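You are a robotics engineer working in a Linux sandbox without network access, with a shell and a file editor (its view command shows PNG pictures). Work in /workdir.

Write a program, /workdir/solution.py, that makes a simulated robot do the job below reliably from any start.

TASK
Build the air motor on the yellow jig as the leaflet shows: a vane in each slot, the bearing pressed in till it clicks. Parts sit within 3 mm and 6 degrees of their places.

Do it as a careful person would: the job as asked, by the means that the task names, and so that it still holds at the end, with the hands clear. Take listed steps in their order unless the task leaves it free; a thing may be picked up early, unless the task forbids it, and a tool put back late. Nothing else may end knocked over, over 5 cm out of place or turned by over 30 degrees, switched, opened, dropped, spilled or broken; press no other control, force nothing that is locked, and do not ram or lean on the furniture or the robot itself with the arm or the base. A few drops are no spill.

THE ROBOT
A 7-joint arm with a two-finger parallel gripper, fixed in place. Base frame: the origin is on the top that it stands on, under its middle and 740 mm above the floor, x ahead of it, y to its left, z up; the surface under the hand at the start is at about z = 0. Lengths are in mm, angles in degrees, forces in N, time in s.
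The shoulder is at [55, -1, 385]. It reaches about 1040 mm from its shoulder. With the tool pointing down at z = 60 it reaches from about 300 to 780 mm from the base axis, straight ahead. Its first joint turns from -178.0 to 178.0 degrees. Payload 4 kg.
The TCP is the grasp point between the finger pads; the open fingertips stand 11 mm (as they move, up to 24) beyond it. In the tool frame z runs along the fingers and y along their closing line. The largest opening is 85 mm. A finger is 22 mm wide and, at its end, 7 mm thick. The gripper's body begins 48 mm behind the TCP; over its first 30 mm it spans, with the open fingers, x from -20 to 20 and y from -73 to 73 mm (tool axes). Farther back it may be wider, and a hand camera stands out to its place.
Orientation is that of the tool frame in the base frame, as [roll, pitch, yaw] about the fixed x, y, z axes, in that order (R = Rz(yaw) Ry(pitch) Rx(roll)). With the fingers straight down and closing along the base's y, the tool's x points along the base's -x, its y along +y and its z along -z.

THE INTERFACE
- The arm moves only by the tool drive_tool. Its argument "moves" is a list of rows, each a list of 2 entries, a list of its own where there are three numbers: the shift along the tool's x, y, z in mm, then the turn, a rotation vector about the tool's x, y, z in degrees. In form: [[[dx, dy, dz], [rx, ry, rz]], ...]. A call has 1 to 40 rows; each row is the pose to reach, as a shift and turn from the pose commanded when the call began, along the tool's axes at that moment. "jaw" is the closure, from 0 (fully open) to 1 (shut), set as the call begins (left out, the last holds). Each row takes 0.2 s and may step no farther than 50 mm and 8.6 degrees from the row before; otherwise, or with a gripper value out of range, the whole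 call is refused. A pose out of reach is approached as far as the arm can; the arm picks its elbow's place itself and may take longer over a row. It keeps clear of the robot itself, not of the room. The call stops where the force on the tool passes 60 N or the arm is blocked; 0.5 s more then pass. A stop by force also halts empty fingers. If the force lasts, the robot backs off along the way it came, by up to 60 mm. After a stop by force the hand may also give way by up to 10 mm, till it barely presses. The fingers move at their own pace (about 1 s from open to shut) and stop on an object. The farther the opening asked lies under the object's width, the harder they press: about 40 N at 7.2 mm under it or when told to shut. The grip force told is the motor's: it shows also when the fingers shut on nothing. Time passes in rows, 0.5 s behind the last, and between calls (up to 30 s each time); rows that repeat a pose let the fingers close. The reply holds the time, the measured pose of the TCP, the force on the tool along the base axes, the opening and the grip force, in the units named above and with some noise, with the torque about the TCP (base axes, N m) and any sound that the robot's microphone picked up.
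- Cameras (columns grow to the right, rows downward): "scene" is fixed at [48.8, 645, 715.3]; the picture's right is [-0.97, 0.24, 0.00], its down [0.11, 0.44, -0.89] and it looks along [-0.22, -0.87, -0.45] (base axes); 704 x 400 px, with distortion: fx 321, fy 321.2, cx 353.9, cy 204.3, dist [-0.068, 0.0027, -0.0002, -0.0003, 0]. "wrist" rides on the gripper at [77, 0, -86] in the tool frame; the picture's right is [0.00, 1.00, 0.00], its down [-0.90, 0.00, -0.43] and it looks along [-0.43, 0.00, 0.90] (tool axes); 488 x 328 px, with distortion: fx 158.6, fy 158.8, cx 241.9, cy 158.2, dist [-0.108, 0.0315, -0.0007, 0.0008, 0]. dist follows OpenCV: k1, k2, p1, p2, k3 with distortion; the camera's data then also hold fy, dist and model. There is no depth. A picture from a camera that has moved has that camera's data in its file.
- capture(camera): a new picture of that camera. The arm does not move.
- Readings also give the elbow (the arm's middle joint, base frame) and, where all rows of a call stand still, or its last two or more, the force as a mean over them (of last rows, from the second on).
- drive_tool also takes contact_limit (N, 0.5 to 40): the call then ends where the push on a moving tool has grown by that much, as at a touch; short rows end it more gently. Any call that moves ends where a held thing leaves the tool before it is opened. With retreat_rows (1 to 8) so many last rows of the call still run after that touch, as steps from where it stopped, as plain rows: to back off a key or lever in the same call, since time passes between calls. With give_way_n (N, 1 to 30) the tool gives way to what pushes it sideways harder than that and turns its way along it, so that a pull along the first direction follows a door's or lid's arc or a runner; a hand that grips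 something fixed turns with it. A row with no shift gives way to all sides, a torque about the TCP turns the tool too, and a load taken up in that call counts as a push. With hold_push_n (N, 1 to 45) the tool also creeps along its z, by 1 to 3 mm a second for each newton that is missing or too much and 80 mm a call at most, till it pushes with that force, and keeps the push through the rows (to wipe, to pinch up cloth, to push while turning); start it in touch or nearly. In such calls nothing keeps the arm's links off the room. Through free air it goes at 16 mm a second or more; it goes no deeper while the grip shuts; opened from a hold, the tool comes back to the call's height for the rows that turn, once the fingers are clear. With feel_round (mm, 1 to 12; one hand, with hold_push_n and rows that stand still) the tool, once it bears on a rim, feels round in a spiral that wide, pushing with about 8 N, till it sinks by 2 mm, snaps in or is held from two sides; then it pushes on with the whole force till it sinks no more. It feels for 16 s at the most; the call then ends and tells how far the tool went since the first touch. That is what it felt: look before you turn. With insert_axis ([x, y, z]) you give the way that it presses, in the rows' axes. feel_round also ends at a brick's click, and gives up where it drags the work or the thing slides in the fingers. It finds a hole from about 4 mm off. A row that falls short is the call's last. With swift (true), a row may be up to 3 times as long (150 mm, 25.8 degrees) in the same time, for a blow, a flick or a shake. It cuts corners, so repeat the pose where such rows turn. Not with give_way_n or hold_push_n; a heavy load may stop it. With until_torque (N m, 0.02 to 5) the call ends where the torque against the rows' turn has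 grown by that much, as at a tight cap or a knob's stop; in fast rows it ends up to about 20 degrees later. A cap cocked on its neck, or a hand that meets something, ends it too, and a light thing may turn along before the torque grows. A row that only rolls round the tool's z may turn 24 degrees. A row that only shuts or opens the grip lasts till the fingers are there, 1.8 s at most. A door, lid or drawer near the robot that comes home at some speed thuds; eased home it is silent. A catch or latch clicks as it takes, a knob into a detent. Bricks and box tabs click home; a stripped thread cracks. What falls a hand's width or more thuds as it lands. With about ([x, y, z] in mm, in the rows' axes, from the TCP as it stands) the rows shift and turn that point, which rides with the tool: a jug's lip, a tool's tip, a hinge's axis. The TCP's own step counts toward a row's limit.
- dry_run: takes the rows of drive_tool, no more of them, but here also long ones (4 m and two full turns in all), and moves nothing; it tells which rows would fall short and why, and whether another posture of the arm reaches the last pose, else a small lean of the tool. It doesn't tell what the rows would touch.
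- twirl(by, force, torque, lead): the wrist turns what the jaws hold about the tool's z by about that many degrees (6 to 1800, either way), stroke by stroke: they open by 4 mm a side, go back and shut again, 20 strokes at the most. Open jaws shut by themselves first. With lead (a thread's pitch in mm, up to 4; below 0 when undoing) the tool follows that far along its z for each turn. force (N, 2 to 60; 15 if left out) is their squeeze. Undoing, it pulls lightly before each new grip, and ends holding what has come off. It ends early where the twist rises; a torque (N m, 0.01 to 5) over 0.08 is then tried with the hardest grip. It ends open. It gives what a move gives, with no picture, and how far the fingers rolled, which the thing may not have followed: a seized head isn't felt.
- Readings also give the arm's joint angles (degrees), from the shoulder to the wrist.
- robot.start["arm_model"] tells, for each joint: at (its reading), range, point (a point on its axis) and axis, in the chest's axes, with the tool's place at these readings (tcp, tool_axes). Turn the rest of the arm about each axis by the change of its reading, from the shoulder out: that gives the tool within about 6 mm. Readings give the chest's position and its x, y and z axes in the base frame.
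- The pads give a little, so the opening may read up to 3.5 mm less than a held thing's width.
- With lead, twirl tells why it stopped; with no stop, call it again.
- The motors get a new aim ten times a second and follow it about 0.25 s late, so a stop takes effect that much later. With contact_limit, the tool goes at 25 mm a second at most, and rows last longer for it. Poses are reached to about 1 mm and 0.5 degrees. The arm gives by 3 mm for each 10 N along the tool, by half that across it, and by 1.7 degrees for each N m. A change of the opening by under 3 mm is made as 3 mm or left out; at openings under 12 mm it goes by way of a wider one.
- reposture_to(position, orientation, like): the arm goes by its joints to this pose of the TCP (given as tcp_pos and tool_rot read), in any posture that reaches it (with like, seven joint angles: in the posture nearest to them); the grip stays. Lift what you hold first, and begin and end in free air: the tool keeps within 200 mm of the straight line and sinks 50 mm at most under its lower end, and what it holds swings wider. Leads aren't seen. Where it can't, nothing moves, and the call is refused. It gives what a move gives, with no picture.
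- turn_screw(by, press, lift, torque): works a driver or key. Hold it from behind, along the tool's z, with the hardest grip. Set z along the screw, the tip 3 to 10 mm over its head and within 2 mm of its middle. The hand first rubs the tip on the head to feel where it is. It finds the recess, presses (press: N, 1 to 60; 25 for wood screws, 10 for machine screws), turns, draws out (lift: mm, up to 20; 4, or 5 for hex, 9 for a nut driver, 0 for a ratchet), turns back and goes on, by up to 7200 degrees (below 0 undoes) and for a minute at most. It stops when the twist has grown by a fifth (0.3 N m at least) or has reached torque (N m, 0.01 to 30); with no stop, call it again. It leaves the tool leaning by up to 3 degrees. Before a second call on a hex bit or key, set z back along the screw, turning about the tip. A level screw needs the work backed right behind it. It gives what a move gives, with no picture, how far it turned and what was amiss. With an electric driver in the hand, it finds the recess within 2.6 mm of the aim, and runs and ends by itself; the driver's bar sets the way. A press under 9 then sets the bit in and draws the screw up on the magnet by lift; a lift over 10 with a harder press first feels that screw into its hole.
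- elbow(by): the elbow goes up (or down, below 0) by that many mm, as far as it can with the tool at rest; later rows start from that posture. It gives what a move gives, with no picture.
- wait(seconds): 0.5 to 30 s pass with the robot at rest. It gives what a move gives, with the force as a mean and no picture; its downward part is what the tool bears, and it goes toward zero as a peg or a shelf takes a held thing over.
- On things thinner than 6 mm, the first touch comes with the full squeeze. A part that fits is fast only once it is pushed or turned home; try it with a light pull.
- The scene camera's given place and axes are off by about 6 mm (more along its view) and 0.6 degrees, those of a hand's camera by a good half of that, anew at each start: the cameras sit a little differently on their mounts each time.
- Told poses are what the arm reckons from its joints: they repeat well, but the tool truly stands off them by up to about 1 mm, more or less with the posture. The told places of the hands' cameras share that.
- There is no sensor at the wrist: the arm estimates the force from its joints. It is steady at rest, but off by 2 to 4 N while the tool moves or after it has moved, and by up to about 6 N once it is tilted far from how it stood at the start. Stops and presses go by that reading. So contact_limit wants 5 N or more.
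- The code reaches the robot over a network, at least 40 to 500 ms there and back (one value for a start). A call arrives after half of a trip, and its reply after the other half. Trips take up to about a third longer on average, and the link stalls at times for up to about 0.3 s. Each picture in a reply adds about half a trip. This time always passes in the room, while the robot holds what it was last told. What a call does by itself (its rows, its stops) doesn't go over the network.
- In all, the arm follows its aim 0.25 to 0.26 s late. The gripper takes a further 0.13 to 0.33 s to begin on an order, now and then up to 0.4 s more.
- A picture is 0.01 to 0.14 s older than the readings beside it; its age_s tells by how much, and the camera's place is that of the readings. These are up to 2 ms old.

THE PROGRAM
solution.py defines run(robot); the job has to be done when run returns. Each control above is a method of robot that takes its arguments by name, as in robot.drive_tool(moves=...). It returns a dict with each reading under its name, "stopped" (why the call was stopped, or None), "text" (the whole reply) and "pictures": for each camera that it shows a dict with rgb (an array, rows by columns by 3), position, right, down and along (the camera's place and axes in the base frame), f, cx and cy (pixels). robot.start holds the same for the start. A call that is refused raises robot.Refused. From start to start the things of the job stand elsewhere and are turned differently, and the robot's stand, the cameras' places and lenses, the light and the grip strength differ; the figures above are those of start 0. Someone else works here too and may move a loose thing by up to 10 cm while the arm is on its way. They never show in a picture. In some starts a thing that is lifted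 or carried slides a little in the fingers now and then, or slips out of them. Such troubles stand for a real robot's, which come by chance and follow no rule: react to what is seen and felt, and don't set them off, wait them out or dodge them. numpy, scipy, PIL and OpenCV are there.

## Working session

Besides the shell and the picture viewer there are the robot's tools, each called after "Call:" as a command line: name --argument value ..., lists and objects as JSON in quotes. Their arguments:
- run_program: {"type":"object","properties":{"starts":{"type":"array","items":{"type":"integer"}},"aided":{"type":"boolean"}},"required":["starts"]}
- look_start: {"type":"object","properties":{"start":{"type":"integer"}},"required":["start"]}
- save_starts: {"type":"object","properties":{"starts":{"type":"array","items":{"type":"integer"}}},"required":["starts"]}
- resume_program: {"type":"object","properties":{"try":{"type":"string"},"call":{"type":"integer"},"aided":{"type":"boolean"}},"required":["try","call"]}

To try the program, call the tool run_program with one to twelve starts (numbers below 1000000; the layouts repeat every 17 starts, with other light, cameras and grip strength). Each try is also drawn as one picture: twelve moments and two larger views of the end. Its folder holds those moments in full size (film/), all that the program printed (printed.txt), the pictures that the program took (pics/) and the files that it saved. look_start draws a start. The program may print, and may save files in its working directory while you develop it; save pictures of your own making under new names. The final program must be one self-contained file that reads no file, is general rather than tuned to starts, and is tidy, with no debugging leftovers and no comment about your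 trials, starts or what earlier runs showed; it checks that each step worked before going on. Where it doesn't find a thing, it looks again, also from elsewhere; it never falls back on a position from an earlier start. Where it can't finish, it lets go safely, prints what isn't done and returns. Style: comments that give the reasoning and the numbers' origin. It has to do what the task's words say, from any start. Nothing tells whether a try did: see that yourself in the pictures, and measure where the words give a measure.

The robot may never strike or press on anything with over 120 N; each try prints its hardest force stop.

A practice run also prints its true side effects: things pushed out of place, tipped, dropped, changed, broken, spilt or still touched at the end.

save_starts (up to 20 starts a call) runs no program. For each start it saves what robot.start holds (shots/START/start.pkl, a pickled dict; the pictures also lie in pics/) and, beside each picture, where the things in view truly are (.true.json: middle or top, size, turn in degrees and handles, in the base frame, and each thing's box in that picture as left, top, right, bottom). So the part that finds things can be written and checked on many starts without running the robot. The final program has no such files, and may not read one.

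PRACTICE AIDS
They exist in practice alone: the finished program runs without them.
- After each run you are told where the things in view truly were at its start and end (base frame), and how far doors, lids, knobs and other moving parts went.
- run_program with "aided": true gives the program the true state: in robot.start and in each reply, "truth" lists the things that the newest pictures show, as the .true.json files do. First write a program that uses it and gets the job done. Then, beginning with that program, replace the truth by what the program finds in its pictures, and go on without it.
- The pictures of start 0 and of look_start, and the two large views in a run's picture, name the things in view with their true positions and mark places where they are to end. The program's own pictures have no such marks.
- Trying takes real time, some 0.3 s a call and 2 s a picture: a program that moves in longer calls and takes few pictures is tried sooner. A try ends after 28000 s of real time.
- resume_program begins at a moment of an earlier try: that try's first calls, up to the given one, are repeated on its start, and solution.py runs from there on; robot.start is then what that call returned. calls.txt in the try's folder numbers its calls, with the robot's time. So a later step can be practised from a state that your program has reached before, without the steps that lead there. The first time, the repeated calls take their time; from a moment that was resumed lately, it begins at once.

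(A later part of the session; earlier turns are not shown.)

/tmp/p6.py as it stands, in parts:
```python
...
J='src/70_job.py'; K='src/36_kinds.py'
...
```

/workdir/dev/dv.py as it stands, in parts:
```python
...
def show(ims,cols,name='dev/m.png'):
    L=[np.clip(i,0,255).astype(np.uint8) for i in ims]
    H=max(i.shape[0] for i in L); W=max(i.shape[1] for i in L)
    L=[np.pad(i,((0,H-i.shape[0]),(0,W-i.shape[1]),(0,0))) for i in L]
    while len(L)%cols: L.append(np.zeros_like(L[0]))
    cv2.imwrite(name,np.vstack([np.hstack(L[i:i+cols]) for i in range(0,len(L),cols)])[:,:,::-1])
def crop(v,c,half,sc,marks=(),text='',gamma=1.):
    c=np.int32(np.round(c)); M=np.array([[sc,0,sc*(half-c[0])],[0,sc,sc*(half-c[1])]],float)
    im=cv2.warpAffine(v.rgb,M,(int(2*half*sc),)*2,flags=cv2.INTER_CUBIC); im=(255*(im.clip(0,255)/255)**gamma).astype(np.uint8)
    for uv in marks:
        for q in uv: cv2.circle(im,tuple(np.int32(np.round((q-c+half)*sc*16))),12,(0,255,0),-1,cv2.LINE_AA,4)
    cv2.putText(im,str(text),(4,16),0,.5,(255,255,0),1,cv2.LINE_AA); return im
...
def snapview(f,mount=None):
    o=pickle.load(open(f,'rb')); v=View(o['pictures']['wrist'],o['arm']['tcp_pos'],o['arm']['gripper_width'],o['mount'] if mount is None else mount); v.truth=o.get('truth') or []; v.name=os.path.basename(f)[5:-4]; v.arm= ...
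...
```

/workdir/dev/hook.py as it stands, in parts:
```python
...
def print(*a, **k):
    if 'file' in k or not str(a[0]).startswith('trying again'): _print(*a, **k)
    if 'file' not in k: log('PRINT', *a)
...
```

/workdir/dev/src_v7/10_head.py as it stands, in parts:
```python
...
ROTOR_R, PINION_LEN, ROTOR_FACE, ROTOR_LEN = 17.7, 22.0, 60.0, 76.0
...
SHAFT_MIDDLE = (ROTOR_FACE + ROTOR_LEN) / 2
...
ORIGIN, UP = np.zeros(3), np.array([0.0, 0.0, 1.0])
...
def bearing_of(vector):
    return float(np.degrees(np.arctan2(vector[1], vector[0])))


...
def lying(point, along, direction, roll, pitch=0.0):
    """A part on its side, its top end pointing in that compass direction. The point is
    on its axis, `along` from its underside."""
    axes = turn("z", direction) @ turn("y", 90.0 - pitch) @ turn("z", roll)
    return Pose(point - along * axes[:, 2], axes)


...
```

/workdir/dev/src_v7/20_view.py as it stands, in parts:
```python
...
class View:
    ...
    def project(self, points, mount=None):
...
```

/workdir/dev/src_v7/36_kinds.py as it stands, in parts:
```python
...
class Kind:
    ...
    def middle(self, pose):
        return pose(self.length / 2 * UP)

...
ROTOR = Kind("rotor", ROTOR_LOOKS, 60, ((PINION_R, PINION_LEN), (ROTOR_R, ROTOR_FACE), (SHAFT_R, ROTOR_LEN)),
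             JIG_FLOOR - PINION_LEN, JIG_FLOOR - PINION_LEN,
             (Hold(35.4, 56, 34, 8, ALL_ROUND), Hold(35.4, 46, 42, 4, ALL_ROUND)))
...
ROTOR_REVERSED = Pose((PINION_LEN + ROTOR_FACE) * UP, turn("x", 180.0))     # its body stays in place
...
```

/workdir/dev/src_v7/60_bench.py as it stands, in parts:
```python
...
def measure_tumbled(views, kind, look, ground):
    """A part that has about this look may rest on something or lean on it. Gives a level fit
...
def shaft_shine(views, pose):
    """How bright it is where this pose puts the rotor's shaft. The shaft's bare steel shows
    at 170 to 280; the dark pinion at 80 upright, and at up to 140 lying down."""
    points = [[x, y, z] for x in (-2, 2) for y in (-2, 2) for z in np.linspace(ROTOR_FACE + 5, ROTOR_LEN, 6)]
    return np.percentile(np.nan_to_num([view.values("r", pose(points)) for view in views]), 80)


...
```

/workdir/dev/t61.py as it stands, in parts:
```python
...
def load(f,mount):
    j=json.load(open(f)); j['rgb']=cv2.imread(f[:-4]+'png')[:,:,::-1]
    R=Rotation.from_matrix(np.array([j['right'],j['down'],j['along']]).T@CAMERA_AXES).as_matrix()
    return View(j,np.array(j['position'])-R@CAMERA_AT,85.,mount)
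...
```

```bash
cd /workdir && cat src/35_parts.py src/36_kinds.py
```

```text
# ---------------------------------------------------------------- the parts' looks

def slot_sides():
    """For both walls of each of the rotor's six slots: its way out and the way to that wall."""
    return [(out, s * np.cross(UP, out)) for out in towards(np.arange(0.0, 360.0, 60.0))
            for s in (-1, 1)]


def rotor_face_model(channel):
    """The slots in the rotor's face and the bright end of its shaft. Seen from about 30
    degrees off its axis, machined faces are bright and slots and bores are dark."""
    def past_shaft(points, across, eye):
        seen = np.full(len(points), eye[2] > ROTOR_LEN)
        for z in np.linspace(ROTOR_FACE, ROTOR_LEN, 5):
            sight = points + (eye - points) * (z - ROTOR_FACE) / (eye[2] - ROTOR_FACE)
            seen &= np.hypot(sight[:, 0], sight[:, 1]) > SHAFT_R + 1.0
        return seen

    walls = []
    for out, side in slot_sides():
        start = side * SLOT_WIDTH / 2 + ROTOR_FACE * UP
        walls.append(line(start + 9.0 * out, start + 16.0 * out, side, 5, channel, 1, past_shaft))
    return [joined(walls), ring(SHAFT_R - 0.7, ROTOR_LEN, "grey", -1)]


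def in_front(points, across, eye):
    """The part's round side is within 60 degrees of facing the camera here."""
    sight, out = (eye - points)[:, :2], points[:, :2]
    return (sight * out).sum(1) > 0.5 * np.linalg.norm(out, axis=1) * np.linalg.norm(sight, axis=1)


def lying_rotor_model():
    """The slots along the rotor's side, the ends of its body and its bright shaft."""
    lips = []
    for out, side in slot_sides():
        start = side * SLOT_WIDTH / 2 + out * (ROTOR_R - 0.3)
        lips.append(line(start + (PINION_LEN + 3) * UP, start + (ROTOR_FACE - 3) * UP, side,
                         8, "grey", 1, in_front))
    return [joined(lips), flank(SHAFT_R, ROTOR_FACE + 4, ROTOR_LEN - 1, "grey", -1),
            ring(ROTOR_R, PINION_LEN, "grey", 0, in_front), ring(ROTOR_R, ROTOR_FACE, "grey", 0, in_front),
            ring(SHAFT_R - 0.3, ROTOR_LEN, "grey", 0, facing), flank(PINION_R, 1.0, 12.0, "grey", 0)]


def lying_cylinder_model():
    """Its outline and the six dark ports on its thin side, which is on top when it has rolled to rest."""
    ports = []
    for angle in (62.0, 90.0, 118.0):
        for z in (11.0, 27.0):
            out = towards(angle)
            middle, half = CYLINDER_R * out + z * UP, (3.0 * np.cross(UP, out), 3.7 * UP)
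            for across, along in (half, half[::-1]):
                ports += [line(middle + s * across - 0.5 * along, middle + s * across + 0.5 * along,
                               s * across / np.linalg.norm(across), 3, "grey", 1, in_front) for s in (-1, 1)]
    return [joined(ports), flank(CYLINDER_R, 2.0, CYLINDER_LEN - 2.0, "grey", 0),
            ring(CYLINDER_R, 0.0, "grey", 0, in_front), ring(CYLINDER_R, CYLINDER_LEN, "grey", 0, in_front)]


def dowel_hole(z, channel):
    return ring(2.2, z, channel, 1, centre=(0.0, -PIN_AT))


def level_or_hung(*yaws):
    """A ring that has dropped on the rotor's shaft hangs there at 30 to 45 degrees."""
    return [Pose(R=rotation(lean) @ turn("z", yaw))
            for lean in (ORIGIN, *38.0 * towards(np.arange(0.0, 360.0, 30.0))) for yaw in yaws]


def above_rack(points, across, eye):
    return outline(points, across, eye) & (points[:, 2] > RACK_TOP - RACK_FLOOR + 3.0)


ROTOR_EDGES = rotor_face_model("b")
FILLED_ROTOR_EDGES = rotor_face_model("cool")   # fainter, but a slot stays dark with its orange vane in
CYLINDER_EDGES = [ring(CYLINDER_R - 0.2, CYLINDER_LEN, "grey", -1, overhead),
                  ring(BORE_R, CYLINDER_LEN, "grey", 1, overhead, centre=(0.0, BORE_SHIFT)),
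                  dowel_hole(CYLINDER_LEN, "grey")._replace(seen=overhead)]
PLATE_EDGES = [ring(PLATE_R, PLATE_FLANGE, "red", -1, turned_away),
               ring(PLATE_R, PLATE_FLANGE, "r", -1, facing),
               ring(BOSS_R, PLATE_LEN, "r", -1), ring(13.35, PLATE_LEN, "r", 1),
               ring(5.0, PLATE_FLANGE, "red", 1, turned_away), dowel_hole(PLATE_FLANGE, "red")]
OVERTURNED_PLATE_EDGES = [ring(PLATE_R, 0.0, "red", -1, turned_away), ring(PLATE_R, 0.0, "r", -1, facing),
                          ring(5.3, 0.0, "red", 1), dowel_hole(0.0, "red")]
BEARING_EDGES = [ring(radius, BEARING_LEN, "r", sign)
                 for radius, sign in ((12.9, -1), (10.74, 1), (7.6, -1), (5.2, 1))]
VANE_EDGES = [box(VANE_WIDTH / 2, VANE_THICK / 2, VANE_LEN, "red", 1.5)]
ON_JIG_VANE_EDGES = [edge._replace(channel="rust") for edge in VANE_EDGES]    # yellow is reddish, too
RACKED_VANE_EDGES = [edge._replace(seen=above_rack) for edge in VANE_EDGES]
RACK_SLOTS = [standing((k - 2.5) * RACK_PITCH, 0.0, RACK_FLOOR, 90.0) for k in range(6)]
RACK_EDGES = [frame(*RACK_HALF, RACK_TOP, "warm", 3.0)]

# How a round part may be met: its edges, the poses round a point that a search begins with, and
# a credit on its share of fitting edges, for long lines and wide rings, which seldom fit by chance.
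# Upright comes first. The cylinder and the bearing are the same either way up.
Look = namedtuple("Look", "edges poses credit", defaults=[0.0])
ROTOR_LOOKS = (Look(ROTOR_EDGES, [standing(*ORIGIN, yaw) for yaw in (0, 20, 40)]),
               Look(lying_rotor_model(), [lying(ORIGIN, SHAFT_MIDDLE, direction, roll)
                                          for direction in range(0, 360, 8) for roll in (0, 20, 40)], 0.05))
CYLINDER_LOOKS = (Look(CYLINDER_EDGES, level_or_hung(0, 120, 240), 0.1),
                  Look(lying_cylinder_model(), [lying(ORIGIN, CYLINDER_LEN / 2, direction, -90.0)
                                                for direction in range(0, 180, 10)]))
PLATE_LOOKS = (Look(PLATE_EDGES, level_or_hung(0), 0.12),
               Look(OVERTURNED_PLATE_EDGES, [Pose(R=turn("x", 180.0))]))
BEARING_LOOKS = (Look(BEARING_EDGES, [Pose()]),)


# ---------------------------------------------------------------- the parts, and how to hold them

# A way to hold a part: its width there, the opening on the way to it, the height in the part
# of the fingertips' lowest corner, how much higher their edge may cross the part's axis when
# the hand leans, and the headings in the part's frame that it can be held from.
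Hold = namedtuple("Hold", "width opening height slack headings")
# The same for a part on its side: how far under its axis that corner goes, and where along it.
SideHold = namedtuple("SideHold", "width opening depth height")
Grip = namedtuple("Grip", "width opening pose cost")    # pose: the tool's, in the part's frame
ALL_ROUND = range(0, 360, 15)


@dataclass(eq=False)
class Kind:
    name: str
    looks: tuple
    period: int         # the turn after which it fits again
    sections: tuple     # (radius, top) of the cylinders that it consists of
    home: float         # the height of its underside when it is built in
    release: float      # ... and when the fingers let go of it
    holds: tuple        # the best one first

    @property
    def length(self):
        return self.sections[-1][1]

    def middle(self, pose):
        return pose(self.length / 2 * UP)

    def hull(self, pose):
        """Points that the part lies between; a round one's also cover its faces."""
        if self is VANE:
            return pose(corners((-VANE_WIDTH / 2, -VANE_THICK / 2, 0), (VANE_WIDTH / 2, VANE_THICK / 2, VANE_LEN)))
        disc = np.vstack([share * towards(np.arange(0.0, 360.0, 22.5)) for share in (1.0, 0.4)])
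        lows = [0.0] + [top for _, top in self.sections]
        return pose(np.vstack([radius * disc + z * UP
                               for (radius, top), low in zip(self.sections, lows) for z in (low, top)]))


# The fingers have to end above the jig's rim (47) for the rotor and the cylinder.
ROTOR = Kind("rotor", ROTOR_LOOKS, 60, ((PINION_R, PINION_LEN), (ROTOR_R, ROTOR_FACE), (SHAFT_R, ROTOR_LEN)),
             JIG_FLOOR - PINION_LEN, JIG_FLOOR - PINION_LEN,
             (Hold(35.4, 56, 34, 8, ALL_ROUND), Hold(35.4, 46, 42, 4, ALL_ROUND)))
CYLINDER = Kind("cylinder", CYLINDER_LOOKS, 360, ((CYLINDER_R, CYLINDER_LEN),), JIG_FLOOR, JIG_FLOOR,
                (Hold(54, 74, 14, 8, ALL_ROUND), Hold(54, 64, 22, 4, ALL_ROUND)))
PLATE = Kind("end plate", PLATE_LOOKS, 360, ((PLATE_R, PLATE_FLANGE), (BOSS_R, PLATE_LEN)),
             MOTOR_FACE, MOTOR_FACE, (Hold(32.8, 46, 8, 2, ALL_ROUND), Hold(54, 68, 1.5, 2, ALL_ROUND)))
# The pads ride up over a bearing unless they cover about 4.5 of its 8, so they are set to cover 5 to 6.
# They end just above the plate's boss, so the bearing is only started in that, and drops from there.
BEARING = Kind("bearing", BEARING_LOOKS, 30, ((BEARING_R, BEARING_LEN),),
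               MOTOR_FACE + PLATE_FLANGE, MOTOR_FACE + PLATE_LEN - 1.7,
               (Hold(26, 40, 2, 1, ALL_ROUND), Hold(26, 33, 2, 1, ALL_ROUND)))
# A vane ends flush with the rotor, so it always drops the last of its way. Held well down by its
# edges, it is let go 9 deep in its slot, with the fingers above the shaft (96).
VANE = Kind("vane", (), 180, ((VANE_WIDTH / 2, VANE_LEN),), JIG_FLOOR, MOTOR_FACE - 9,
            (Hold(VANE_WIDTH, 22, 27, 2, (90, 270)),))
SIDE_HOLDS = {ROTOR: SideHold(35.4, 52, 12.0, 50.0), CYLINDER: SideHold(54, 72, 12.0, 25.0)}
FLIP = 110.0    # the most that the hand can turn a part over in one hold
# After that drop it may bounce outward. So where the bore leaves it room to, it is only nipped by
# its faces and taken down till the fingertips are just above the rotor. The pads need about
# 4.5 of it to hold on; the rest of the nip allows for the arm's error and a little sliding.
VANE_NIP = 7.0
LOW_RELEASE = JIG_FLOOR + VANE_NIP + 0.8
END_FOR_END = Pose(VANE_LEN * UP, turn("x", 180.0))
ROTOR_REVERSED = Pose((PINION_LEN + ROTOR_FACE) * UP, turn("x", 180.0))     # its body stays in place


def by_corner(corner, side, heading, lean, width):
    """The tool's pose that has a corner of the fingertips at this point: that towards the
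    heading for side = 1, the other for side = -1."""
    axes = hand((0, 0, 0), heading, lean).R
    return Pose(corner - axes @ [-side * FINGER_HALF, 0.0, tip_reach(width)], axes)


def upright_grips(holds):
    """The hand leans about its closing line, so that the pads stay flat on the part."""
    for rank, hold in enumerate(holds):
        for lean in (0, 10, -10, 20, -20, 30, -30, 40, -40, 50):
            side, slope = np.copysign(1, lean), np.radians(abs(lean))
            out = min(FINGER_HALF * np.cos(slope), hold.slack / max(np.tan(slope), 1e-3))
            for heading in hold.headings:
                corner = side * out * towards(heading) + hold.height * UP
                yield Grip(hold.width, hold.opening, by_corner(corner, side, heading, lean, hold.width),
                           3.0 * rank + (lean / 15.0) ** 2)


def nips():
    """A vane by its faces, with the fingers so far to one side that they pass the rotor's shaft."""
    height = VANE_LEN - VANE_NIP + tip_reach(VANE_THICK)
    for side in (-1, 1):
        for heading in (0.0, 180.0):
            yield Grip(VANE_THICK, 14.0, hand([6.5 * side, 0.0, height], heading), 20.0)


def side_grips(hold, sky):
    """Grips on a lying part that has the heading `sky` of its own frame uppermost. With the hand
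    leaning towards the part's top end, the turn that stands the part up leaves the hand leaning
    the other way, still above the work."""
    for lean in (30, 45, 60, 75, 90, 105, 120):
        # Beyond the upright, the fingertips' other corner is the lower one.
        side, height = (-1, hold.height) if lean <= 90 else (1, hold.height - 2 * FINGER_HALF)
        corner = -hold.depth * towards(sky) + height * UP
        for way, heading in ((1, sky), (-1, sky + 180.0)):
            yield Grip(hold.width, hold.opening,
                       by_corner(corner, way * side, heading, way * lean, hold.width),
                       ((lean - 90) / 25.0) ** 2)


def end_grips(middle, sky, depth, offset=0.0):
    """Grips on the end faces of a lying vane, cylinder or rotor body, which are all as long.
    They work close beside a wall, but only for moving the part into the open."""
    flat = Pose(middle * UP, np.c_[towards(sky + 90.0), UP, towards(sky)])
    for heading in (0.0, 180.0):
        yield Grip(VANE_LEN, VANE_LEN + 10.0, flat @ hand([offset, 0.0, tip_reach(VANE_LEN) - depth], heading),
                   3.0 + abs(offset) / 3)


def lying_round_grips(kind, pose):
    """On the end faces the fingertips stay 8 above the axis, to clear the rotor's pinion."""
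    sky = bearing_of(pose.R[2])
    yield from side_grips(SIDE_HOLDS[kind], sky)
    for lean in (0, 20, -20, 40, -40):
        yield from end_grips(max(kind.sections)[1] - CYLINDER_LEN / 2, sky + lean, -8.0)


def fallen_vane_grips(pose):
    """A vane lies flat or on edge, and either end may become its top."""
    sky = 90.0 * round(bearing_of(pose.R[2]) / 90.0)
    width, depth = (VANE_WIDTH, VANE_THICK / 2 - 0.4) if sky % 180 else (VANE_THICK, VANE_WIDTH / 2 - 1.5)
    for grip in side_grips(SideHold(width, width + 11.0, depth, VANE_LEN - 3.5), sky):
        yield grip
        yield grip._replace(pose=END_FOR_END @ standing(0, 0, 0, -2 * sky) @ grip.pose)
    for offset in (0.0, -5.0, 5.0, -9.0, 9.0):
        yield from end_grips(VANE_LEN / 2, sky, depth, offset)


def presses_on(pose):
    """Ways to set the shut fingertips on a lying vane: flat and reaching past its axis by
    so much, or with a corner. Where it leans on something, its lower end is the best place."""
    half_height = np.abs(pose.R[2, :2]) @ (VANE_WIDTH / 2, VANE_THICK / 2)
    for along in (6.0, VANE_LEN / 2, VANE_LEN - 6.0):
        top = pose(along * UP) + half_height * UP
        for rank, (lean, past) in enumerate(((0, 11), (0, 4), (0, 0), (20, 0), (-20, 0), (40, 0), (-40, 0))):
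            side = np.copysign(1, lean)
            for heading in ALL_ROUND:
                tool = by_corner(top + past * towards(heading), side, heading, lean, 0.0)
                yield Grip(0.0, 0.0, pose.inverse() @ tool, rank + top[2] + abs(along - VANE_LEN / 2) / 10)


def overturned_plate_grips():
    """By the rim: with the hand leaning as far as it can, so that it can then swing furthest;
    or, to bring the plate to where there is room for that, like an upright part."""
    on_boss = Pose(PLATE_LEN * UP, turn("x", 180.0))
    for heading in ALL_ROUND:
        yield Grip(54, 68, on_boss @ by_corner(2.0 * UP - 3.0 * towards(heading), 1, heading, FLIP / 2, 54), 0.0)
    for grip in upright_grips([Hold(54, 68, 3, 2, ALL_ROUND)]):
        yield grip._replace(pose=on_boss @ grip.pose)


def grips_on(kind, pose):
    if kind is VANE:
        return list(fallen_vane_grips(pose)) if is_lying(pose) else [*upright_grips(kind.holds), *nips()]
    if is_lying(pose) and kind in SIDE_HOLDS:
        return list(lying_round_grips(kind, pose))
    return list(overturned_plate_grips() if is_overturned(pose) else upright_grips(kind.holds))


# ---------------------------------------------------------------- keeping clear

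# Something to keep clear of: a rectangle, grown by a radius, and all that lies under its top.
Solid = namedtuple("Solid", "pose half radius top")


def post(pose, radius, top):
    return Solid(pose, (0.0, 0.0), radius, top)


def solids_of(kind, pose):
    if kind is not VANE and is_upright(pose):
        return [post(pose, radius, top) for radius, top in kind.sections]
    middle = standing(*kind.middle(pose)[:2], 0.0, bearing_of(pose.R[:, 2]) if is_lying(pose) else pose.yaw)
    *half, top = np.abs(middle.inverse()(kind.hull(pose))).max(0)
    return [Solid(middle, half, 0.0, top)]


def beside_and_above(points, solid):
    local = (points - solid.pose.p) @ solid.pose.R
    beyond = np.maximum(np.abs(local[:, :2]) - solid.half, 0.0)
    return np.hypot(*beyond.T) - solid.radius, local[:, 2] - solid.top


def gap(points, solids):
    """The least room beside the points. Over a solid a millimetre counts as eight,
    because the fingers have to work just above the bench and the motor."""
    return min(np.maximum(beside, 8.0 * above).min()
               for beside, above in (beside_and_above(points, solid) for solid in solids))


def rise_over(points, solids):
    """How far the points must rise to pass 7 over the bench and 13 over or beside the solids,
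    which allows for the corners that the arm cuts and for a part that has slid down a little.
    Farther from a solid the way falls off by 2 in 1."""
    rises = [7.0 - points[:, 2].min()]
    for solid in solids:
        beside, above = beside_and_above(points, solid)
        slope = solid.pose.R[2, 2]      # over a slanting top, rising gains less room
        rises.append((13.0 - above - 2.0 * np.maximum(beside - 13.0, 0.0)).max() / slope)
    return max(rises)


@lru_cache(maxsize=None)
def hand_points(*openings):
    """Points all through the hand at these openings, with its camera and the wrist."""
    camera, wrist = ((35, -45, -120), (102, 45, -64)), ((-50, -50, -340), (50, 50, -110))
    points = []
    for low, high in [camera, wrist] + [box for w in openings for box in hand_boxes(w)]:
        spacing = 4.0 + max(10.0 - high[2], 0.0) / 8      # finest at the fingertips
        lines = [np.linspace(a, b, int((b - a) / spacing) + 2) for a, b in zip(low, high)]
        points.append(np.stack(np.meshgrid(*lines), -1).reshape(-1, 3))
    return np.vstack(points)
```

```bash
cd /workdir && cat > dev/t74.py <<'EOF'
exec(open('dev/dv.py').read())
d='runs/063_start111'
ims=[]
for ns in ((17,18),(19,20),(35,36),(58,59),(60,61)):
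    V=[snapview(glob.glob(f'{d}/snap_{n:03d}*')[0]) for n in ns]
    T=[t for v in V for t in v.truth if t['name']=='slotted rotor'][0]
    print(ns,T)
    for v in V:
        ims.append(crop(v,v.project(T['centre']),50,3.5,text=v.name[:3]))
show(ims,4)
EOF
python3 dev/t74.py; ls dev/t6*.py; cat dev/t67.py | head -40
```

```text
(17, 18) {'name': 'slotted rotor', 'centre': [591.0, -278.0, 18.0], 'size': [36.0, 36.0, 76.0], 'yaw': -124.0, 'tilt': 90, 'foot_top_z': [-3.0, 39.0]}
(19, 20) {'name': 'slotted rotor', 'centre': [418.0, -346.0, 18.0], 'size': [36.0, 36.0, 76.0], 'yaw': -94.0, 'tilt': 90, 'foot_top_z': [-3.0, 39.0]}
(35, 36) {'name': 'slotted rotor', 'centre': [326.0, -342.0, 18.0], 'size': [36.0, 36.0, 76.0], 'yaw': 130.0, 'tilt': 90, 'foot_top_z': [-7.0, 43.0]}
(58, 59) {'name': 'slotted rotor', 'centre': [326.0, -342.0, 18.0], 'size': [36.0, 36.0, 76.0], 'yaw': 130.0, 'tilt': 90, 'foot_top_z': [-7.0, 43.0]}
(60, 61) {'name': 'slotted rotor', 'centre': [326.0, -342.0, 18.0], 'size': [36.0, 36.0, 76.0], 'yaw': 130.0, 'tilt': 90, 'foot_top_z': [-7.0, 43.0]}
dev/t6.py
dev/t60.py
dev/t61.py
dev/t62.py
dev/t63.py
dev/t64.py
dev/t65.py
dev/t66.py
dev/t67.py
dev/t68.py
dev/t69.py
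exec(open('dev/dv.py').read())
from types import SimpleNamespace as NS
F=sorted(glob.glob('runs/0[3-5]*/snap_*look_at_hold-set_in.pkl'))
F=[f for f in F if not ('058_start96' in f and int(f.split('snap_')[1][:3]) not in (20,21,22,120,161,162,163))]
K={k.name:k for k in (ROTOR,CYLINDER,PLATE,BEARING)}
N={'rotor': 'slotted rotor', 'cylinder': 'motor cylinder', 'end plate': 'end plate', 'bearing': 'rotor bearing'}
last=[]
def log(*a): last[:]=[a[0][-11:]]
def one(f):
    o=pickle.load(open(f,'rb')); v=snapview(f); kind=K[o['meta'][0]]; exp=Pose(*o['meta'][1:]); v.meta=lambda *a:0
    T=[t for t in v.truth if t['name']==N[kind.name]][0]
    x=Fitter.__new__(Fitter); x.arm=NS(look=lambda:v,pose=v.tool,load=None); x.kind=kind; x.held=v.tool.inverse()@exp; x.grip=NS(width=v.opening)
    r=''
    try: x.look_at_hold()
    except Trouble: r='TURNED'
    p=v.tool@x.held; e=p.R.T@(T['centre']-kind.middle(p))
    return '%s %s %-5s tilt %2d: %s t%2.0f r%.1f z%+.1f %s'%(f[5:16].replace('start',''),f.split('snap_')[1][:3],kind.name[:5],T['tilt'],last[0],np.degrees(np.arccos(p.R[2,2].clip(-1,1))),np.hypot(*e[:2]),e[2],r)
from multiprocessing import Pool
with Pool(2) as P: print('\n'.join(P.map(one,F)))
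J=standing(450.57,-183.8,0,134.887+180)
goals=[J@standing(0,0,BEARING.release,y) for y in range(0,360,30)]
solids=[BENCH_TOP,STAND,post(J@Pose([0,-PIN_AT,0]),1.75,PIN_TOP)]+solids_of(PLATE,J.at_height(PLATE.home))+solids_of(ROTOR,J.at_height(ROTOR.home))
for p in [(677.5,-372.7),(413,-400),(300,-100),(780,-400)]:
    pose=standing(*p,0); g,goal=plan(grips_on(BEARING,pose),pose,goals,solids); t=pose@g.pose
    print(p,g.opening,np.round(heading_and_tilt(t)),t.p.round(1))
```

View /workdir/dev/m.png

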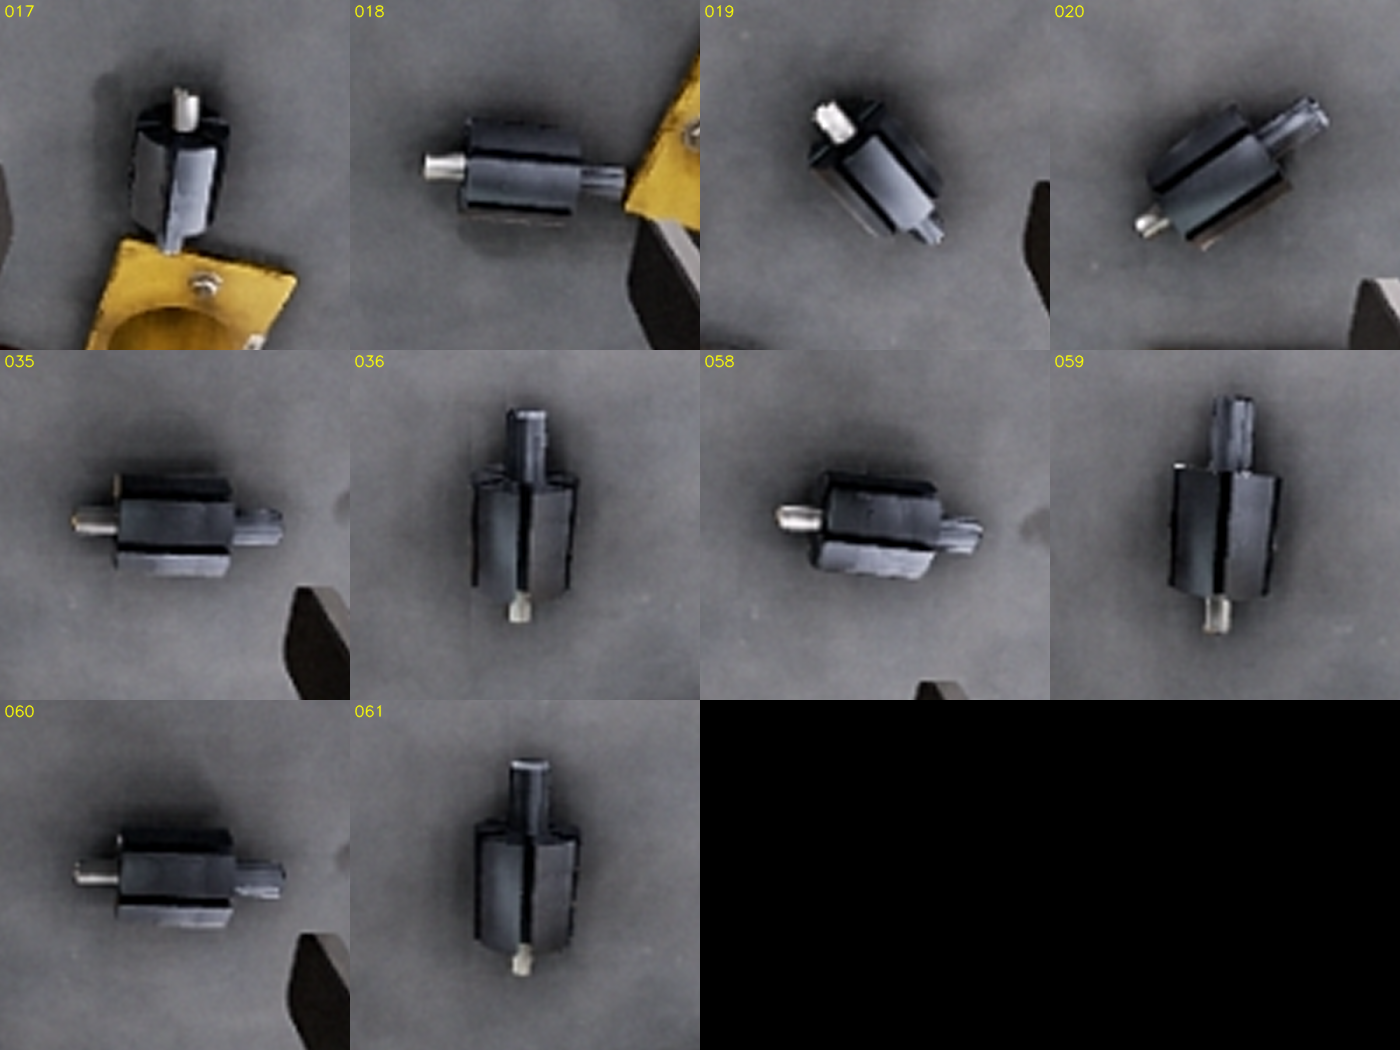

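```bash
cd /workdir && cat > dev/t75.py <<'EOF'
exec(open('dev/dv.py').read())
d='runs/063_start111'
def tp(T,direction,roll=0): return lying(np.array(T['centre']),ROTOR_LEN/2,direction,roll)
for ns in ((17,18),(19,20),(35,36),(58,59),(60,61)):
    V=[snapview(glob.glob(f'{d}/snap_{n:03d}*')[0]) for n in ns]
    T=[t for v in V for t in v.truth if t['name']=='slotted rotor'][0]
    for dr in (T['yaw'],T['yaw']+180):
        p=tp(T,dr); print(ns,dr,round(shaft_shine(V,p)),round(shaft_shine(V,p@ROTOR_REVERSED)), p(SHAFT_MIDDLE*UP).round())
    for dr in (T['yaw'],T['yaw']+180):
        p=tp(T,dr); s=p(SHAFT_MIDDLE*UP)
        for pose,share in measure_tumbled(V,ROTOR,ROTOR.looks[1],np.r_[s[:2],0]):
            print('   from',dr,ROTOR.middle(pose).round(1),round(bearing_of(pose.R[:,2])),'%.2f'%share,round(shaft_shine(V,pose)),round(shaft_shine(V,pose@ROTOR_REVERSED)))
EOF
python3 dev/t75.py; for f in dev/t6[0-9].py; do echo $f; grep -c shaft_shine $f; done; python3 -c "
import pickle; J=pickle.load(open('dev/rotorjobs.pkl','rb')); print(len(J), J[0])"
```

```text
(17, 18) -124.0 89 63 [ 574. -303.   18.]
(17, 18) 56.0 77 80 [ 608. -253.   18.]
   from -124.0 [ 603.2 -300.9   45.1] 146 0.40 89 84
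   from -124.0 [ 600.5 -300.5   43.7] 144 0.36 93 82
   from 56.0 [ 605.1 -290.1   34.9] 148 0.49 124 86
   from 56.0 [ 606.8 -293.7   35.1] 148 0.31 134 86
(19, 20) -94.0 88 72 [ 416. -376.   18.]
(19, 20) 86.0 78 73 [ 420. -316.   18.]
   from -94.0 [ 434.7 -358.7   31.7] 170 0.37 149 82
   from -94.0 [ 431.7 -355.9   32.5] 167 0.43 139 179
   from 86.0 [ 431.  -346.7   25.4] 177 0.58 129 75
   from 86.0 [ 427.7 -345.8   31.5] 172 0.35 121 74
(35, 36) 130.0 96 61 [ 307. -319.   18.]
(35, 36) 310.0 70 92 [ 345. -365.   18.]
   from 130.0 [ 306.9 -352.9   38.3] 45 0.27 84 118
   from 130.0 [ 309.9 -353.1   34. ] 45 0.29 66 118
   from 310.0 [ 327.  -359.1   17.7] -40 0.27 91 95
   from 310.0 [ 328.7 -359.1   19.8] -41 0.17 92 97
(58, 59) 130.0 95 65 [ 307. -319.   18.]
(58, 59) 310.0 83 88 [ 345. -365.   18.]
   from 130.0 [ 335.3 -361.2   17.7] 132 0.35 129 98
   from 130.0 [ 336.  -362.2   22. ] 134 0.22 132 98
   from 310.0 [ 337.5 -329.6   17.7] -147 0.39 98 78
   from 310.0 [ 340.3 -329.    19.1] -145 0.37 93 80
(60, 61) 130.0 98 59 [ 307. -319.   18.]
(60, 61) 310.0 70 92 [ 345. -365.   18.]
   from 130.0 [ 334.8 -366.1   25.5] 129 0.32 91 94
   from 130.0 [ 336.4 -362.2   22.8] 133 0.24 71 92
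   from 310.0 [ 316.8 -358.2   17.6] 41 0.38 73 99
   from 310.0 [ 314.7 -360.9   18. ] 43 0.28 72 104
dev/t60.py
0
dev/t61.py
0
dev/t62.py
0
dev/t63.py
0
dev/t64.py
0
dev/t65.py
0
dev/t66.py
0
dev/t67.py
0
dev/t68.py
0
dev/t69.py
0
391 ('runs/030_start1', 18, ['runs/030_start1/snap_017_views_of-measure.pkl', 'runs/030_start1/snap_018_views_of-measure.pkl'], array([ 380.8, -292.2,   38. ]), 94.2, 0, array([0.2, 1.2, 0. ]), 0)
```

```bash
cd /workdir && grep -l rotorjobs dev/*.py; cat $(grep -l rotorjobs dev/*.py); cat src/37_chart.py
```

```text
dev/t64.py
dev/t65.py
exec(open('dev/dv.py').read())
from multiprocessing import Pool
jobs=[]
for d in sorted(glob.glob('runs/03[0-9]_*')+glob.glob('runs/0[45][0-9]_*')):
    if not os.path.exists(d+'/log.txt'): continue
    for l in open(d+'/log.txt'):
        m=re.match(r'\[(\d+)\] measure rotor \[([^\]]*)\] (\S+) share (\S+) (tilt (\d+))?.*true-est \[([^\]]*)\] yaw \S+ tilt (\d+)',l)
        if not m or float(m[4])<.58: continue
        n=int(m[1]); F=[glob.glob(d+f'/snap_{k:03d}_views*') for k in (n-1,n)]
        if not all(F): continue
        jobs.append((d,n,[f[0] for f in F],np.array(m[2].split(),float),float(m[3]),int(m[6] or 0),np.array(m[7].split(),float),int(m[8])))
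pickle.dump(jobs,open('dev/rotorjobs.pkl','wb'))
print(len(jobs),sum(j[5]>50 for j in jobs))
def one(j):
    d,n,F,c,yaw,tilt,e,tt=j
    V=[snapview(f) for f in F]
    if tilt>50:
        g=np.r_[c[:2],max(c[2]-17.7,0)]
        fits=measure_tumbled(V,ROTOR,ROTOR_LOOKS[1],g); pose,s=max(fits,key=lambda f:f[1])
        true=c+e; flipped=(true-ROTOR.middle(pose))@pose.R[:,2]>3
        out=[]
        for ch in ('r','grey','warm'):
            ends=[]
            for z0,z1 in ((ROTOR_FACE+3,ROTOR_LEN-1),(PINION_LEN-15,PINION_LEN-3)):
                vals=[]
                for v in V:
                    eye=pose.inverse()(v.camera().p); o=towards(bearing_of(eye)+np.array([-50,-25,0,25,50.]))
                    pts=(np.linspace(z0,z1,7)[:,None,None]*UP+5*o).reshape(-1,3)
                    # hidden behind the body?
                    zb=np.clip(pts[:,2],PINION_LEN,ROTOR_FACE); t=(zb-pts[:,2])/(eye[2]-pts[:,2]); q=pts+(eye-pts)*t[:,None]
                    hid=(t>0)&(np.hypot(q[:,0],q[:,1])<ROTOR_R+1)
                    vals+=list(v.values(ch,pose(pts[~hid])))
                ends.append(np.nanpercentile(vals,75) if len(vals) else np.nan)
            out.append('%4.0f %4.0f'%tuple(ends[::-1] if flipped else ends))
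        return 'L %s %d s%.2f %s along %.1f | '%(d[5:],n,s,'FLIP' if flipped else '    ',(true-ROTOR.middle(pose))@pose.R[:,2])+' | '.join(out)
    pose=standing(c[0],c[1],c[2]-38,yaw)
    pts=pose(np.vstack([[0,0,0],2.5*towards(np.arange(0,360,45.))])+ROTOR_LEN*UP)
    face=pose(12*towards(np.arange(30,390,60.))+ROTOR_FACE*UP)
    return 'U %s %d tilt %d '%(d[5:],n,tt)+' '.join('%.0f'%np.nanmedian([v.values('r',p) for v in V]) for p in (pts,face))
with Pool(2) as P: R=P.map(one,jobs)
open('dev/rot.txt','w').write('\n'.join(R))
print('\n'.join(r for r in R if r[0]=='L'))
U=sorted((r for r in R if r[0]=='U'),key=lambda r:float(r.split()[-2])/float(r.split()[-1])); print(len(U)); print('\n'.join(U[:10]+U[len(U)//2:][:1]))
exec(open('dev/dv.py').read())
from multiprocessing import Pool
jobs=[j for j in pickle.load(open('dev/rotorjobs.pkl','rb')) if j[5]>50]
jobs=[j for j in jobs if not ('038_start13' in j[0] and j[1] not in (35,43,57))]
def one(j):
    d,n,F,c,yaw,tilt,e,tt=j
    V=[snapview(f) for f in F]
    g=np.r_[c[:2],max(c[2]-17.7,0)]
    fits=right_way_round(V,measure_tumbled(V,ROTOR,ROTOR_LOOKS[1],g)); pose,s=max(fits,key=lambda f:f[1])
    return '%s %d s%.2f err %.1f'%(d[5:].replace('start',''),n,s,np.linalg.norm(c+e-ROTOR.middle(pose)))
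with Pool(2) as P: L=P.map(one,jobs)
print('\n'.join(' || '.join(L[i:i+4]) for i in range(0,len(L),4)))


# ---------------------------------------------------------------- the bench from above

class Chart:
    """Top-down maps of the bench, blended from several views. A thing is sharp in the map
    that is made for the height of its top; what lies higher or lower is smeared."""
    CELL = 1.5

    def __init__(self, views, jig):
        self.views, self.jig, self.maps = views, jig, {}
        x, y = np.meshgrid(np.arange(-450, 600, self.CELL), np.arange(-400, 350, self.CELL))
        self.points = jig(np.dstack([x, y, np.zeros_like(x)]))
        self.free = np.hypot(self.points[..., 0], self.points[..., 1]) > STAND_R + 10
        self.leaflet = self.find_leaflet()

    def level(self, z):
        if z not in self.maps:
            points = self.points[::4, ::4] + z * UP     # in between, the pixels are interpolated
            columns, rows = np.float32(np.indices(self.free.shape)[::-1] / 4)
            sums, weights = 0.0, 0.0
            for view in self.views:
                eye = view.camera().p
                steepness = (eye[2] - z) / np.linalg.norm(points - eye, axis=-1)
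                fine = cv2.remap(np.float32(np.dstack([view.project(points), steepness])),
                                 columns, rows, cv2.INTER_LINEAR, borderMode=cv2.BORDER_REPLICATE)
                pixels = np.ascontiguousarray(fine[..., :2])
                weight = cv2.remap(view.clear, pixels, None, cv2.INTER_NEAREST) * fine[..., 2] ** 6
                sums += weight[..., None] * cv2.remap(view.colours, pixels, None, cv2.INTER_LINEAR)
                weights += weight
            # What no view shows is filled with the bench's grey.
            self.maps[z] = channels_of((sums + 100 * 1e-4) / (weights + 1e-4)[..., None])
        return self.maps[z]

    def find_leaflet(self):
        """The pose of the middle of the leaflet's lower edge, or None. It is struck from the area
        that is searched, as its drawings would pass for parts; so is the narrow space behind it."""
        paper = (self.level(8.0)["b"] > 135) & self.free
        paper[:int(480 / self.CELL)] = False        # it stands behind the jig
        patches = blobs(paper, 3000)
        if not patches:
            return None
        hull = cv2.convexHull(np.int32(max(patches, key=len)))
        cover = cv2.fillConvexPoly(np.zeros(paper.shape, np.uint8), hull, 1)
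        self.free &= cv2.dilate(cover, np.ones((9, 9))) == 0
        ends = cv2.approxPolyDP(hull, 5.0, True)[:, 0]
        # The outline runs anticlockwise, so the lower edge is the side that gains most x.
        k = np.argmax(np.roll(ends[:, 0], -1) - ends[:, 0])
        left, right = (self.points[row, column] for column, row in np.roll(ends, -k, 0)[:2])
        foot = standing(*(left + right) / 2, bearing_of(right - left))
        self.free &= foot.inverse()(self.points)[..., 1] < 60.0
        return foot

    def template(self, half, values_at):
        x, y = np.meshgrid(*[np.arange(-(half // self.CELL), half // self.CELL + 1) * self.CELL] * 2)
        return values_at(x, y)

    def matches(self, image, templates, count):
        """The places where one of the templates (NaN: doesn't matter) fits best, each as
        (score, point, which template). The score is the correlation; a floor under the
        image's spread keeps faint stains from scoring like real things."""
        image, scores = np.float32(image), []
        for template in templates:
            inside = np.float32(np.isfinite(template)) / np.isfinite(template).sum()
            pattern = np.nan_to_num((template - np.nanmean(template)) / np.nanstd(template))
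            mean = cv2.filter2D(image, -1, inside)
            spread = np.maximum(cv2.filter2D(image * image, -1, inside) - mean * mean, 0)
            scores.append(cv2.filter2D(image, -1, pattern * inside) / np.sqrt(spread + 15.0 ** 2))
        best = np.max(scores, 0) * self.free
        peaks = np.argwhere((best == ndimage.maximum_filter(best, 15)) & (best > 0.1))
        peaks = sorted(map(tuple, peaks), key=lambda peak: -best[peak])[:count]
        return [(float(best[peak]), self.points[peak], int(np.argmax([s[peak] for s in scores])))
                for peak in peaks]

    def round_things(self, z, channel, profile, count=3):
        """Matches a profile of (outer radius, value) steps."""
        radii, values = np.transpose(profile)
        template = self.template(radii[-1], lambda x, y: np.append(values, np.nan)[
            np.searchsorted(radii, np.hypot(x, y))])
        return [(score, point) for score, point, _ in
                self.matches(self.level(z)[channel], [template], count)]

    def oblong_things(self, image, half_x, half_y, count=3):
        """Matches a bright rectangle with a dark border, turned every way."""
        def turned(x, y, angle):
            u, v, _ = np.abs(np.dstack([x, y, 0 * x]) @ turn("z", angle)).transpose(2, 0, 1)
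            beyond = np.maximum(u - half_x, v - half_y)
            return np.where(beyond < 8.0, beyond < 0.0, np.nan)

        angles = np.arange(0.0, 180.0, 5.0 if half_x > 50 else 15.0)
        templates = [self.template(np.hypot(half_x, half_y) + 8, lambda x, y: turned(x, y, angle))
                     for angle in angles]
        return [(score, standing(*point, self.jig.yaw + angles[k]))
                for score, point, k in self.matches(image, templates, count)]

    def tinted(self, z, redness, tolerance):
        """100 where the map is a brown or orange with this share of red over green."""
        level = self.level(z)
        red, yellow = level["red"] / (level["r"] + 10), level["yellow"] / (level["r"] + 10)
        return 100 * np.exp(-((red - redness) / tolerance) ** 2 - ((yellow - 0.2) / 0.17) ** 2)
```

```bash
cd /workdir && sed -i "s/(T\['yaw'\],T\['yaw'\]+180)/(T['yaw']-90,T['yaw']+90)/" dev/t75.py && python3 dev/t75.py; grep '^L' dev/rot.txt | cut -c1-100 | head -70
```

```text
(17, 18) -214.0 117 183 [ 566. -261.   18.]
(17, 18) -34.0 193 117 [ 616. -295.   18.]
   from -214.0 [ 595.1 -284.4   17.7] 147 0.65 126 181
   from -214.0 [ 595.7 -283.2   19.2] 146 0.63 122 207
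   from -34.0 [ 591.8 -278.5   17.6] -34 0.69 186 115
   from -34.0 [ 591.5 -278.9   19.1] -34 0.66 187 115
(19, 20) -184.0 132 197 [ 388. -344.   18.]
(19, 20) -4.0 194 138 [ 448. -348.   18.]
   from -184.0 [ 423.7 -349.1   17.7] 174 0.72 144 191
   from -184.0 [ 423.5 -347.8   17.6] 176 0.66 142 195
   from -4.0 [ 417.5 -347.2   17.5] -4 0.80 196 141
   from -4.0 [ 417.  -347.3   17.8] -4 0.70 196 138
(35, 36) 40.0 137 77 [ 349. -323.   18.]
(35, 36) 220.0 97 108 [ 303. -361.   18.]
   from 40.0 [ 325.8 -342.9   17.7] 39 0.83 122 78
   from 40.0 [ 325.5 -343.3   18.4] 40 0.77 128 85
   from 220.0 [ 329.5 -338.    17.7] -141 0.76 85 136
   from 220.0 [ 329.3 -338.3   18.4] -141 0.72 88 132
(58, 59) 40.0 171 100 [ 349. -323.   18.]
(58, 59) 220.0 114 172 [ 303. -361.   18.]
   from 40.0 [ 326.  -343.    17.7] 39 0.82 153 102
   from 40.0 [ 325.5 -343.5   18.4] 40 0.73 156 104
   from 220.0 [ 330.9 -339.4   17.6] -140 0.74 96 161
   from 220.0 [ 328.  -338.2   18.4] -141 0.52 111 152
(60, 61) 40.0 129 71 [ 349. -323.   18.]
(60, 61) 220.0 86 110 [ 303. -361.   18.]
   from 40.0 [ 326.4 -342.8   17.4] 39 0.74 133 71
   from 40.0 [ 325.8 -343.5   18.9] 39 0.72 137 79
   from 220.0 [ 330.7 -338.6   17.7] -140 0.68 69 139
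   from 220.0 [ 330.3 -339.3   18.9] -140 0.61 79 144
L 030_start9 18 s0.73      along -0.3 |  210  104 |  198  109 |   28   -5
L 030_start9 21 s0.59 FLIP along 10.4 |  153   92 |  147   98 |   15   -9
L 036_start0 32 s0.60 FLIP along 5.8 |  175  113 |  160  114 |   31   -5
L 036_start0 34 s0.60      along -1.0 |  168   58 |  152   60 |   30   -3
L 036_start10 31 s0.65 FLIP along 6.8 |  186   85 |  178   89 |   19   -7
L 036_start10 33 s0.64 FLIP along 5.6 |  187   82 |  179   87 |   17   -9
L 036_start12 35 s0.53 FLIP along 6.2 |  186  110 |  178  114 |   20   -8
L 036_start12 37 s0.65 FLIP along 6.3 |  203  121 |  194  124 |   20   -2
L 036_start13 31 s0.39 FLIP along 33.1 |  223  148 |  207  156 |   37   -1
L 036_start2 31 s0.55 FLIP along 11.3 |  133   78 |  128   82 |   10   -7
L 036_start7 31 s0.59 FLIP along 6.2 |  175   86 |  169   90 |   16   -7
L 036_start7 33 s0.58 FLIP along 6.5 |  190   89 |  185   93 |   14   -8
L 036_start8 35 s0.61 FLIP along 5.0 |  201   86 |  190   91 |   21   -6
L 036_start8 37 s0.65 FLIP along 6.3 |  190   84 |  181   88 |   18   -9
L 038_start10 35 s0.67      along 0.3 |  185  101 |  170  106 |   24   -9
L 038_start12 35 s0.44 FLIP along 11.0 |  177  160 |  130  162 |  116   -2
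L 038_start12 37 s0.65 FLIP along 6.9 |  187   89 |  181   91 |   12    1
L 038_start12 39 s0.52 FLIP along 4.0 |  186  127 |  181  115 |   15   22
L 038_start12 41 s0.60 FLIP along 6.4 |  188  112 |  180  115 |   18   -3
L 038_start12 43 s0.59 FLIP along 5.9 |  198   84 |  190   87 |   15   -5
L 038_start13 35 s0.59 FLIP along 5.4 |  197   98 |  188  103 |   21   -6
L 038_start13 37 s0.62 FLIP along 5.5 |  197   92 |  190   97 |   18   -9
L 038_start13 39 s0.61 FLIP along 5.1 |  191  102 |  183  107 |   22   -8
L 038_start13 41 s0.63 FLIP along 5.3 |  189  105 |  179  110 |   23  -10
L 038_start13 43 s0.40 FLIP along 4.5 |  116   98 |  107   98 |   17   -1
L 038_start13 45 s0.61 FLIP along 5.4 |  198  104 |  188  108 |   21  -10
L 038_start13 47 s0.64 FLIP along 5.2 |  195  107 |  182  112 |   22   -9
L 038_start13 49 s0.65 FLIP along 5.1 |  206  111 |  196  117 |   22  -10
L 038_start13 51 s0.63 FLIP along 5.7 |  191  112 |  182  117 |   21  -11
L 038_start13 53 s0.62 FLIP along 5.0 |  189   98 |  181  101 |   20   -8
L 038_start13 55 s0.60 FLIP along 5.3 |  189  104 |  178  108 |   20   -9
L 038_start13 57 s0.66 FLIP along 5.1 |  201  107 |  191  111 |   20  -10
L 038_start13 59 s0.68 FLIP along 5.4 |  187  104 |  181  109 |   19   -9
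L 038_start2 35 s0.52 FLIP along 10.0 |  193   79 |  180   82 |   21   -6
L 038_start7 39 s0.28 FLIP along 47.8 |  186  144 |  178  151 |   17   -8
L 038_start7 41 s0.69      along 0.1 |  183   95 |  175  101 |   18   -8
L 039_start10 35 s0.68 FLIP along 6.4 |  182   94 |  174   97 |   18   -8
L 039_start12 35 s0.59 FLIP along 7.2 |  173   92 |  167   96 |   14   -4
L 039_start13 35 s0.36 FLIP along 26.1 |  146   99 |  143  103 |    6   -7
L 039_start13 37 s0.55 FLIP along 7.0 |  160   82 |  156   88 |    9   -9
L 039_start2 37 s0.61 FLIP along 7.1 |  223   90 |  211   95 |   19   -8
L 039_start2 39 s0.54 FLIP along 10.8 |  143  108 |  138  111 |   11   -6
L 039_start5 35 s0.68      along 0.6 |  195   89 |  186   94 |   22   -6
L 039_start5 37 s0.72 FLIP along 5.6 |  176   83 |  169   86 |   15   -8
L 039_start5 39 s0.74 FLIP along 5.8 |  179   77 |  173   81 |   15   -6
L 039_start7 35 s0.64      along 0.4 |  190  108 |  180  108 |   20   -2
L 039_start7 37 s0.62 FLIP along 5.4 |  182   99 |  175  103 |   16   -8
L 039_start7 43 s0.66 FLIP along 5.9 |  178   90 |  171   96 |   16   -9
L 039_start8 35 s0.75      along 0.1 |  197   59 |  188   61 |   24   -2
L 039_start8 37 s0.65 FLIP along 5.6 |  197   93 |  184   99 |   25   -4
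L 039_start8 49 s0.64 FLIP along 6.3 |  221  102 |  208  106 |   25   -5
L 040_start26 18 s0.74      along -0.5 |  184   90 |  168   94 |   30   -4
L 040_start26 20 s0.49 FLIP along 10.5 |  165   79 |  153   84 |   20   -9
L 043_start43 18 s0.77      along -0.6 |  178   93 |  169   95 |   23   -3
L 043_start43 20 s0.45 FLIP along 5.0 |  149   95 |  142   97 |   14   -0
L 043_start45 24 s0.69      along -0.1 |  242   75 |  228   79 |   33   -7
L 043_start45 26 s0.55 FLIP along 3.5 |  195  106 |  183  111 |   29   -5
L 045_start60 18 s0.51      along -0.1 |  232   91 |  219   97 |   27   -6
L 045_start60 20 s0.51 FLIP along 6.3 |  181  102 |  172  107 |   19   -6
L 048_start77 18 s0.68      along -1.2 |  174   91 |  168   95 |   15   -4
L 048_start77 30 s0.51 FLIP along 11.3 |  141   82 |  137   87 |    9   -8
L 048_start77 35 s0.49 FLIP along 11.6 |  150   98 |  144  103 |   13   -9
L 048_start77 37 s0.66      along -0.3 |  173   91 |  168   95 |   11   -7
L 048_start77 53 s0.50 FLIP along 7.4 |  171  101 |  166  104 |   12   -4
L 048_start77 55 s0.56 FLIP along 6.2 |  164   92 |  160   96 |   11   -8
L 053_start80 35 s0.73 FLIP along 5.8 |  210  105 |  201  110 |   20   -8
L 053_start80 37 s0.65 FLIP along 6.2 |  240   90 |  225   95 |   29   -6
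L 058_start96 24 s0.80      along -0.5 |  209   95 |  199  100 |   23   -4
L 058_start96 26 s0.78      along 0.4 |  191   92 |  179   92 |   27   -5
```

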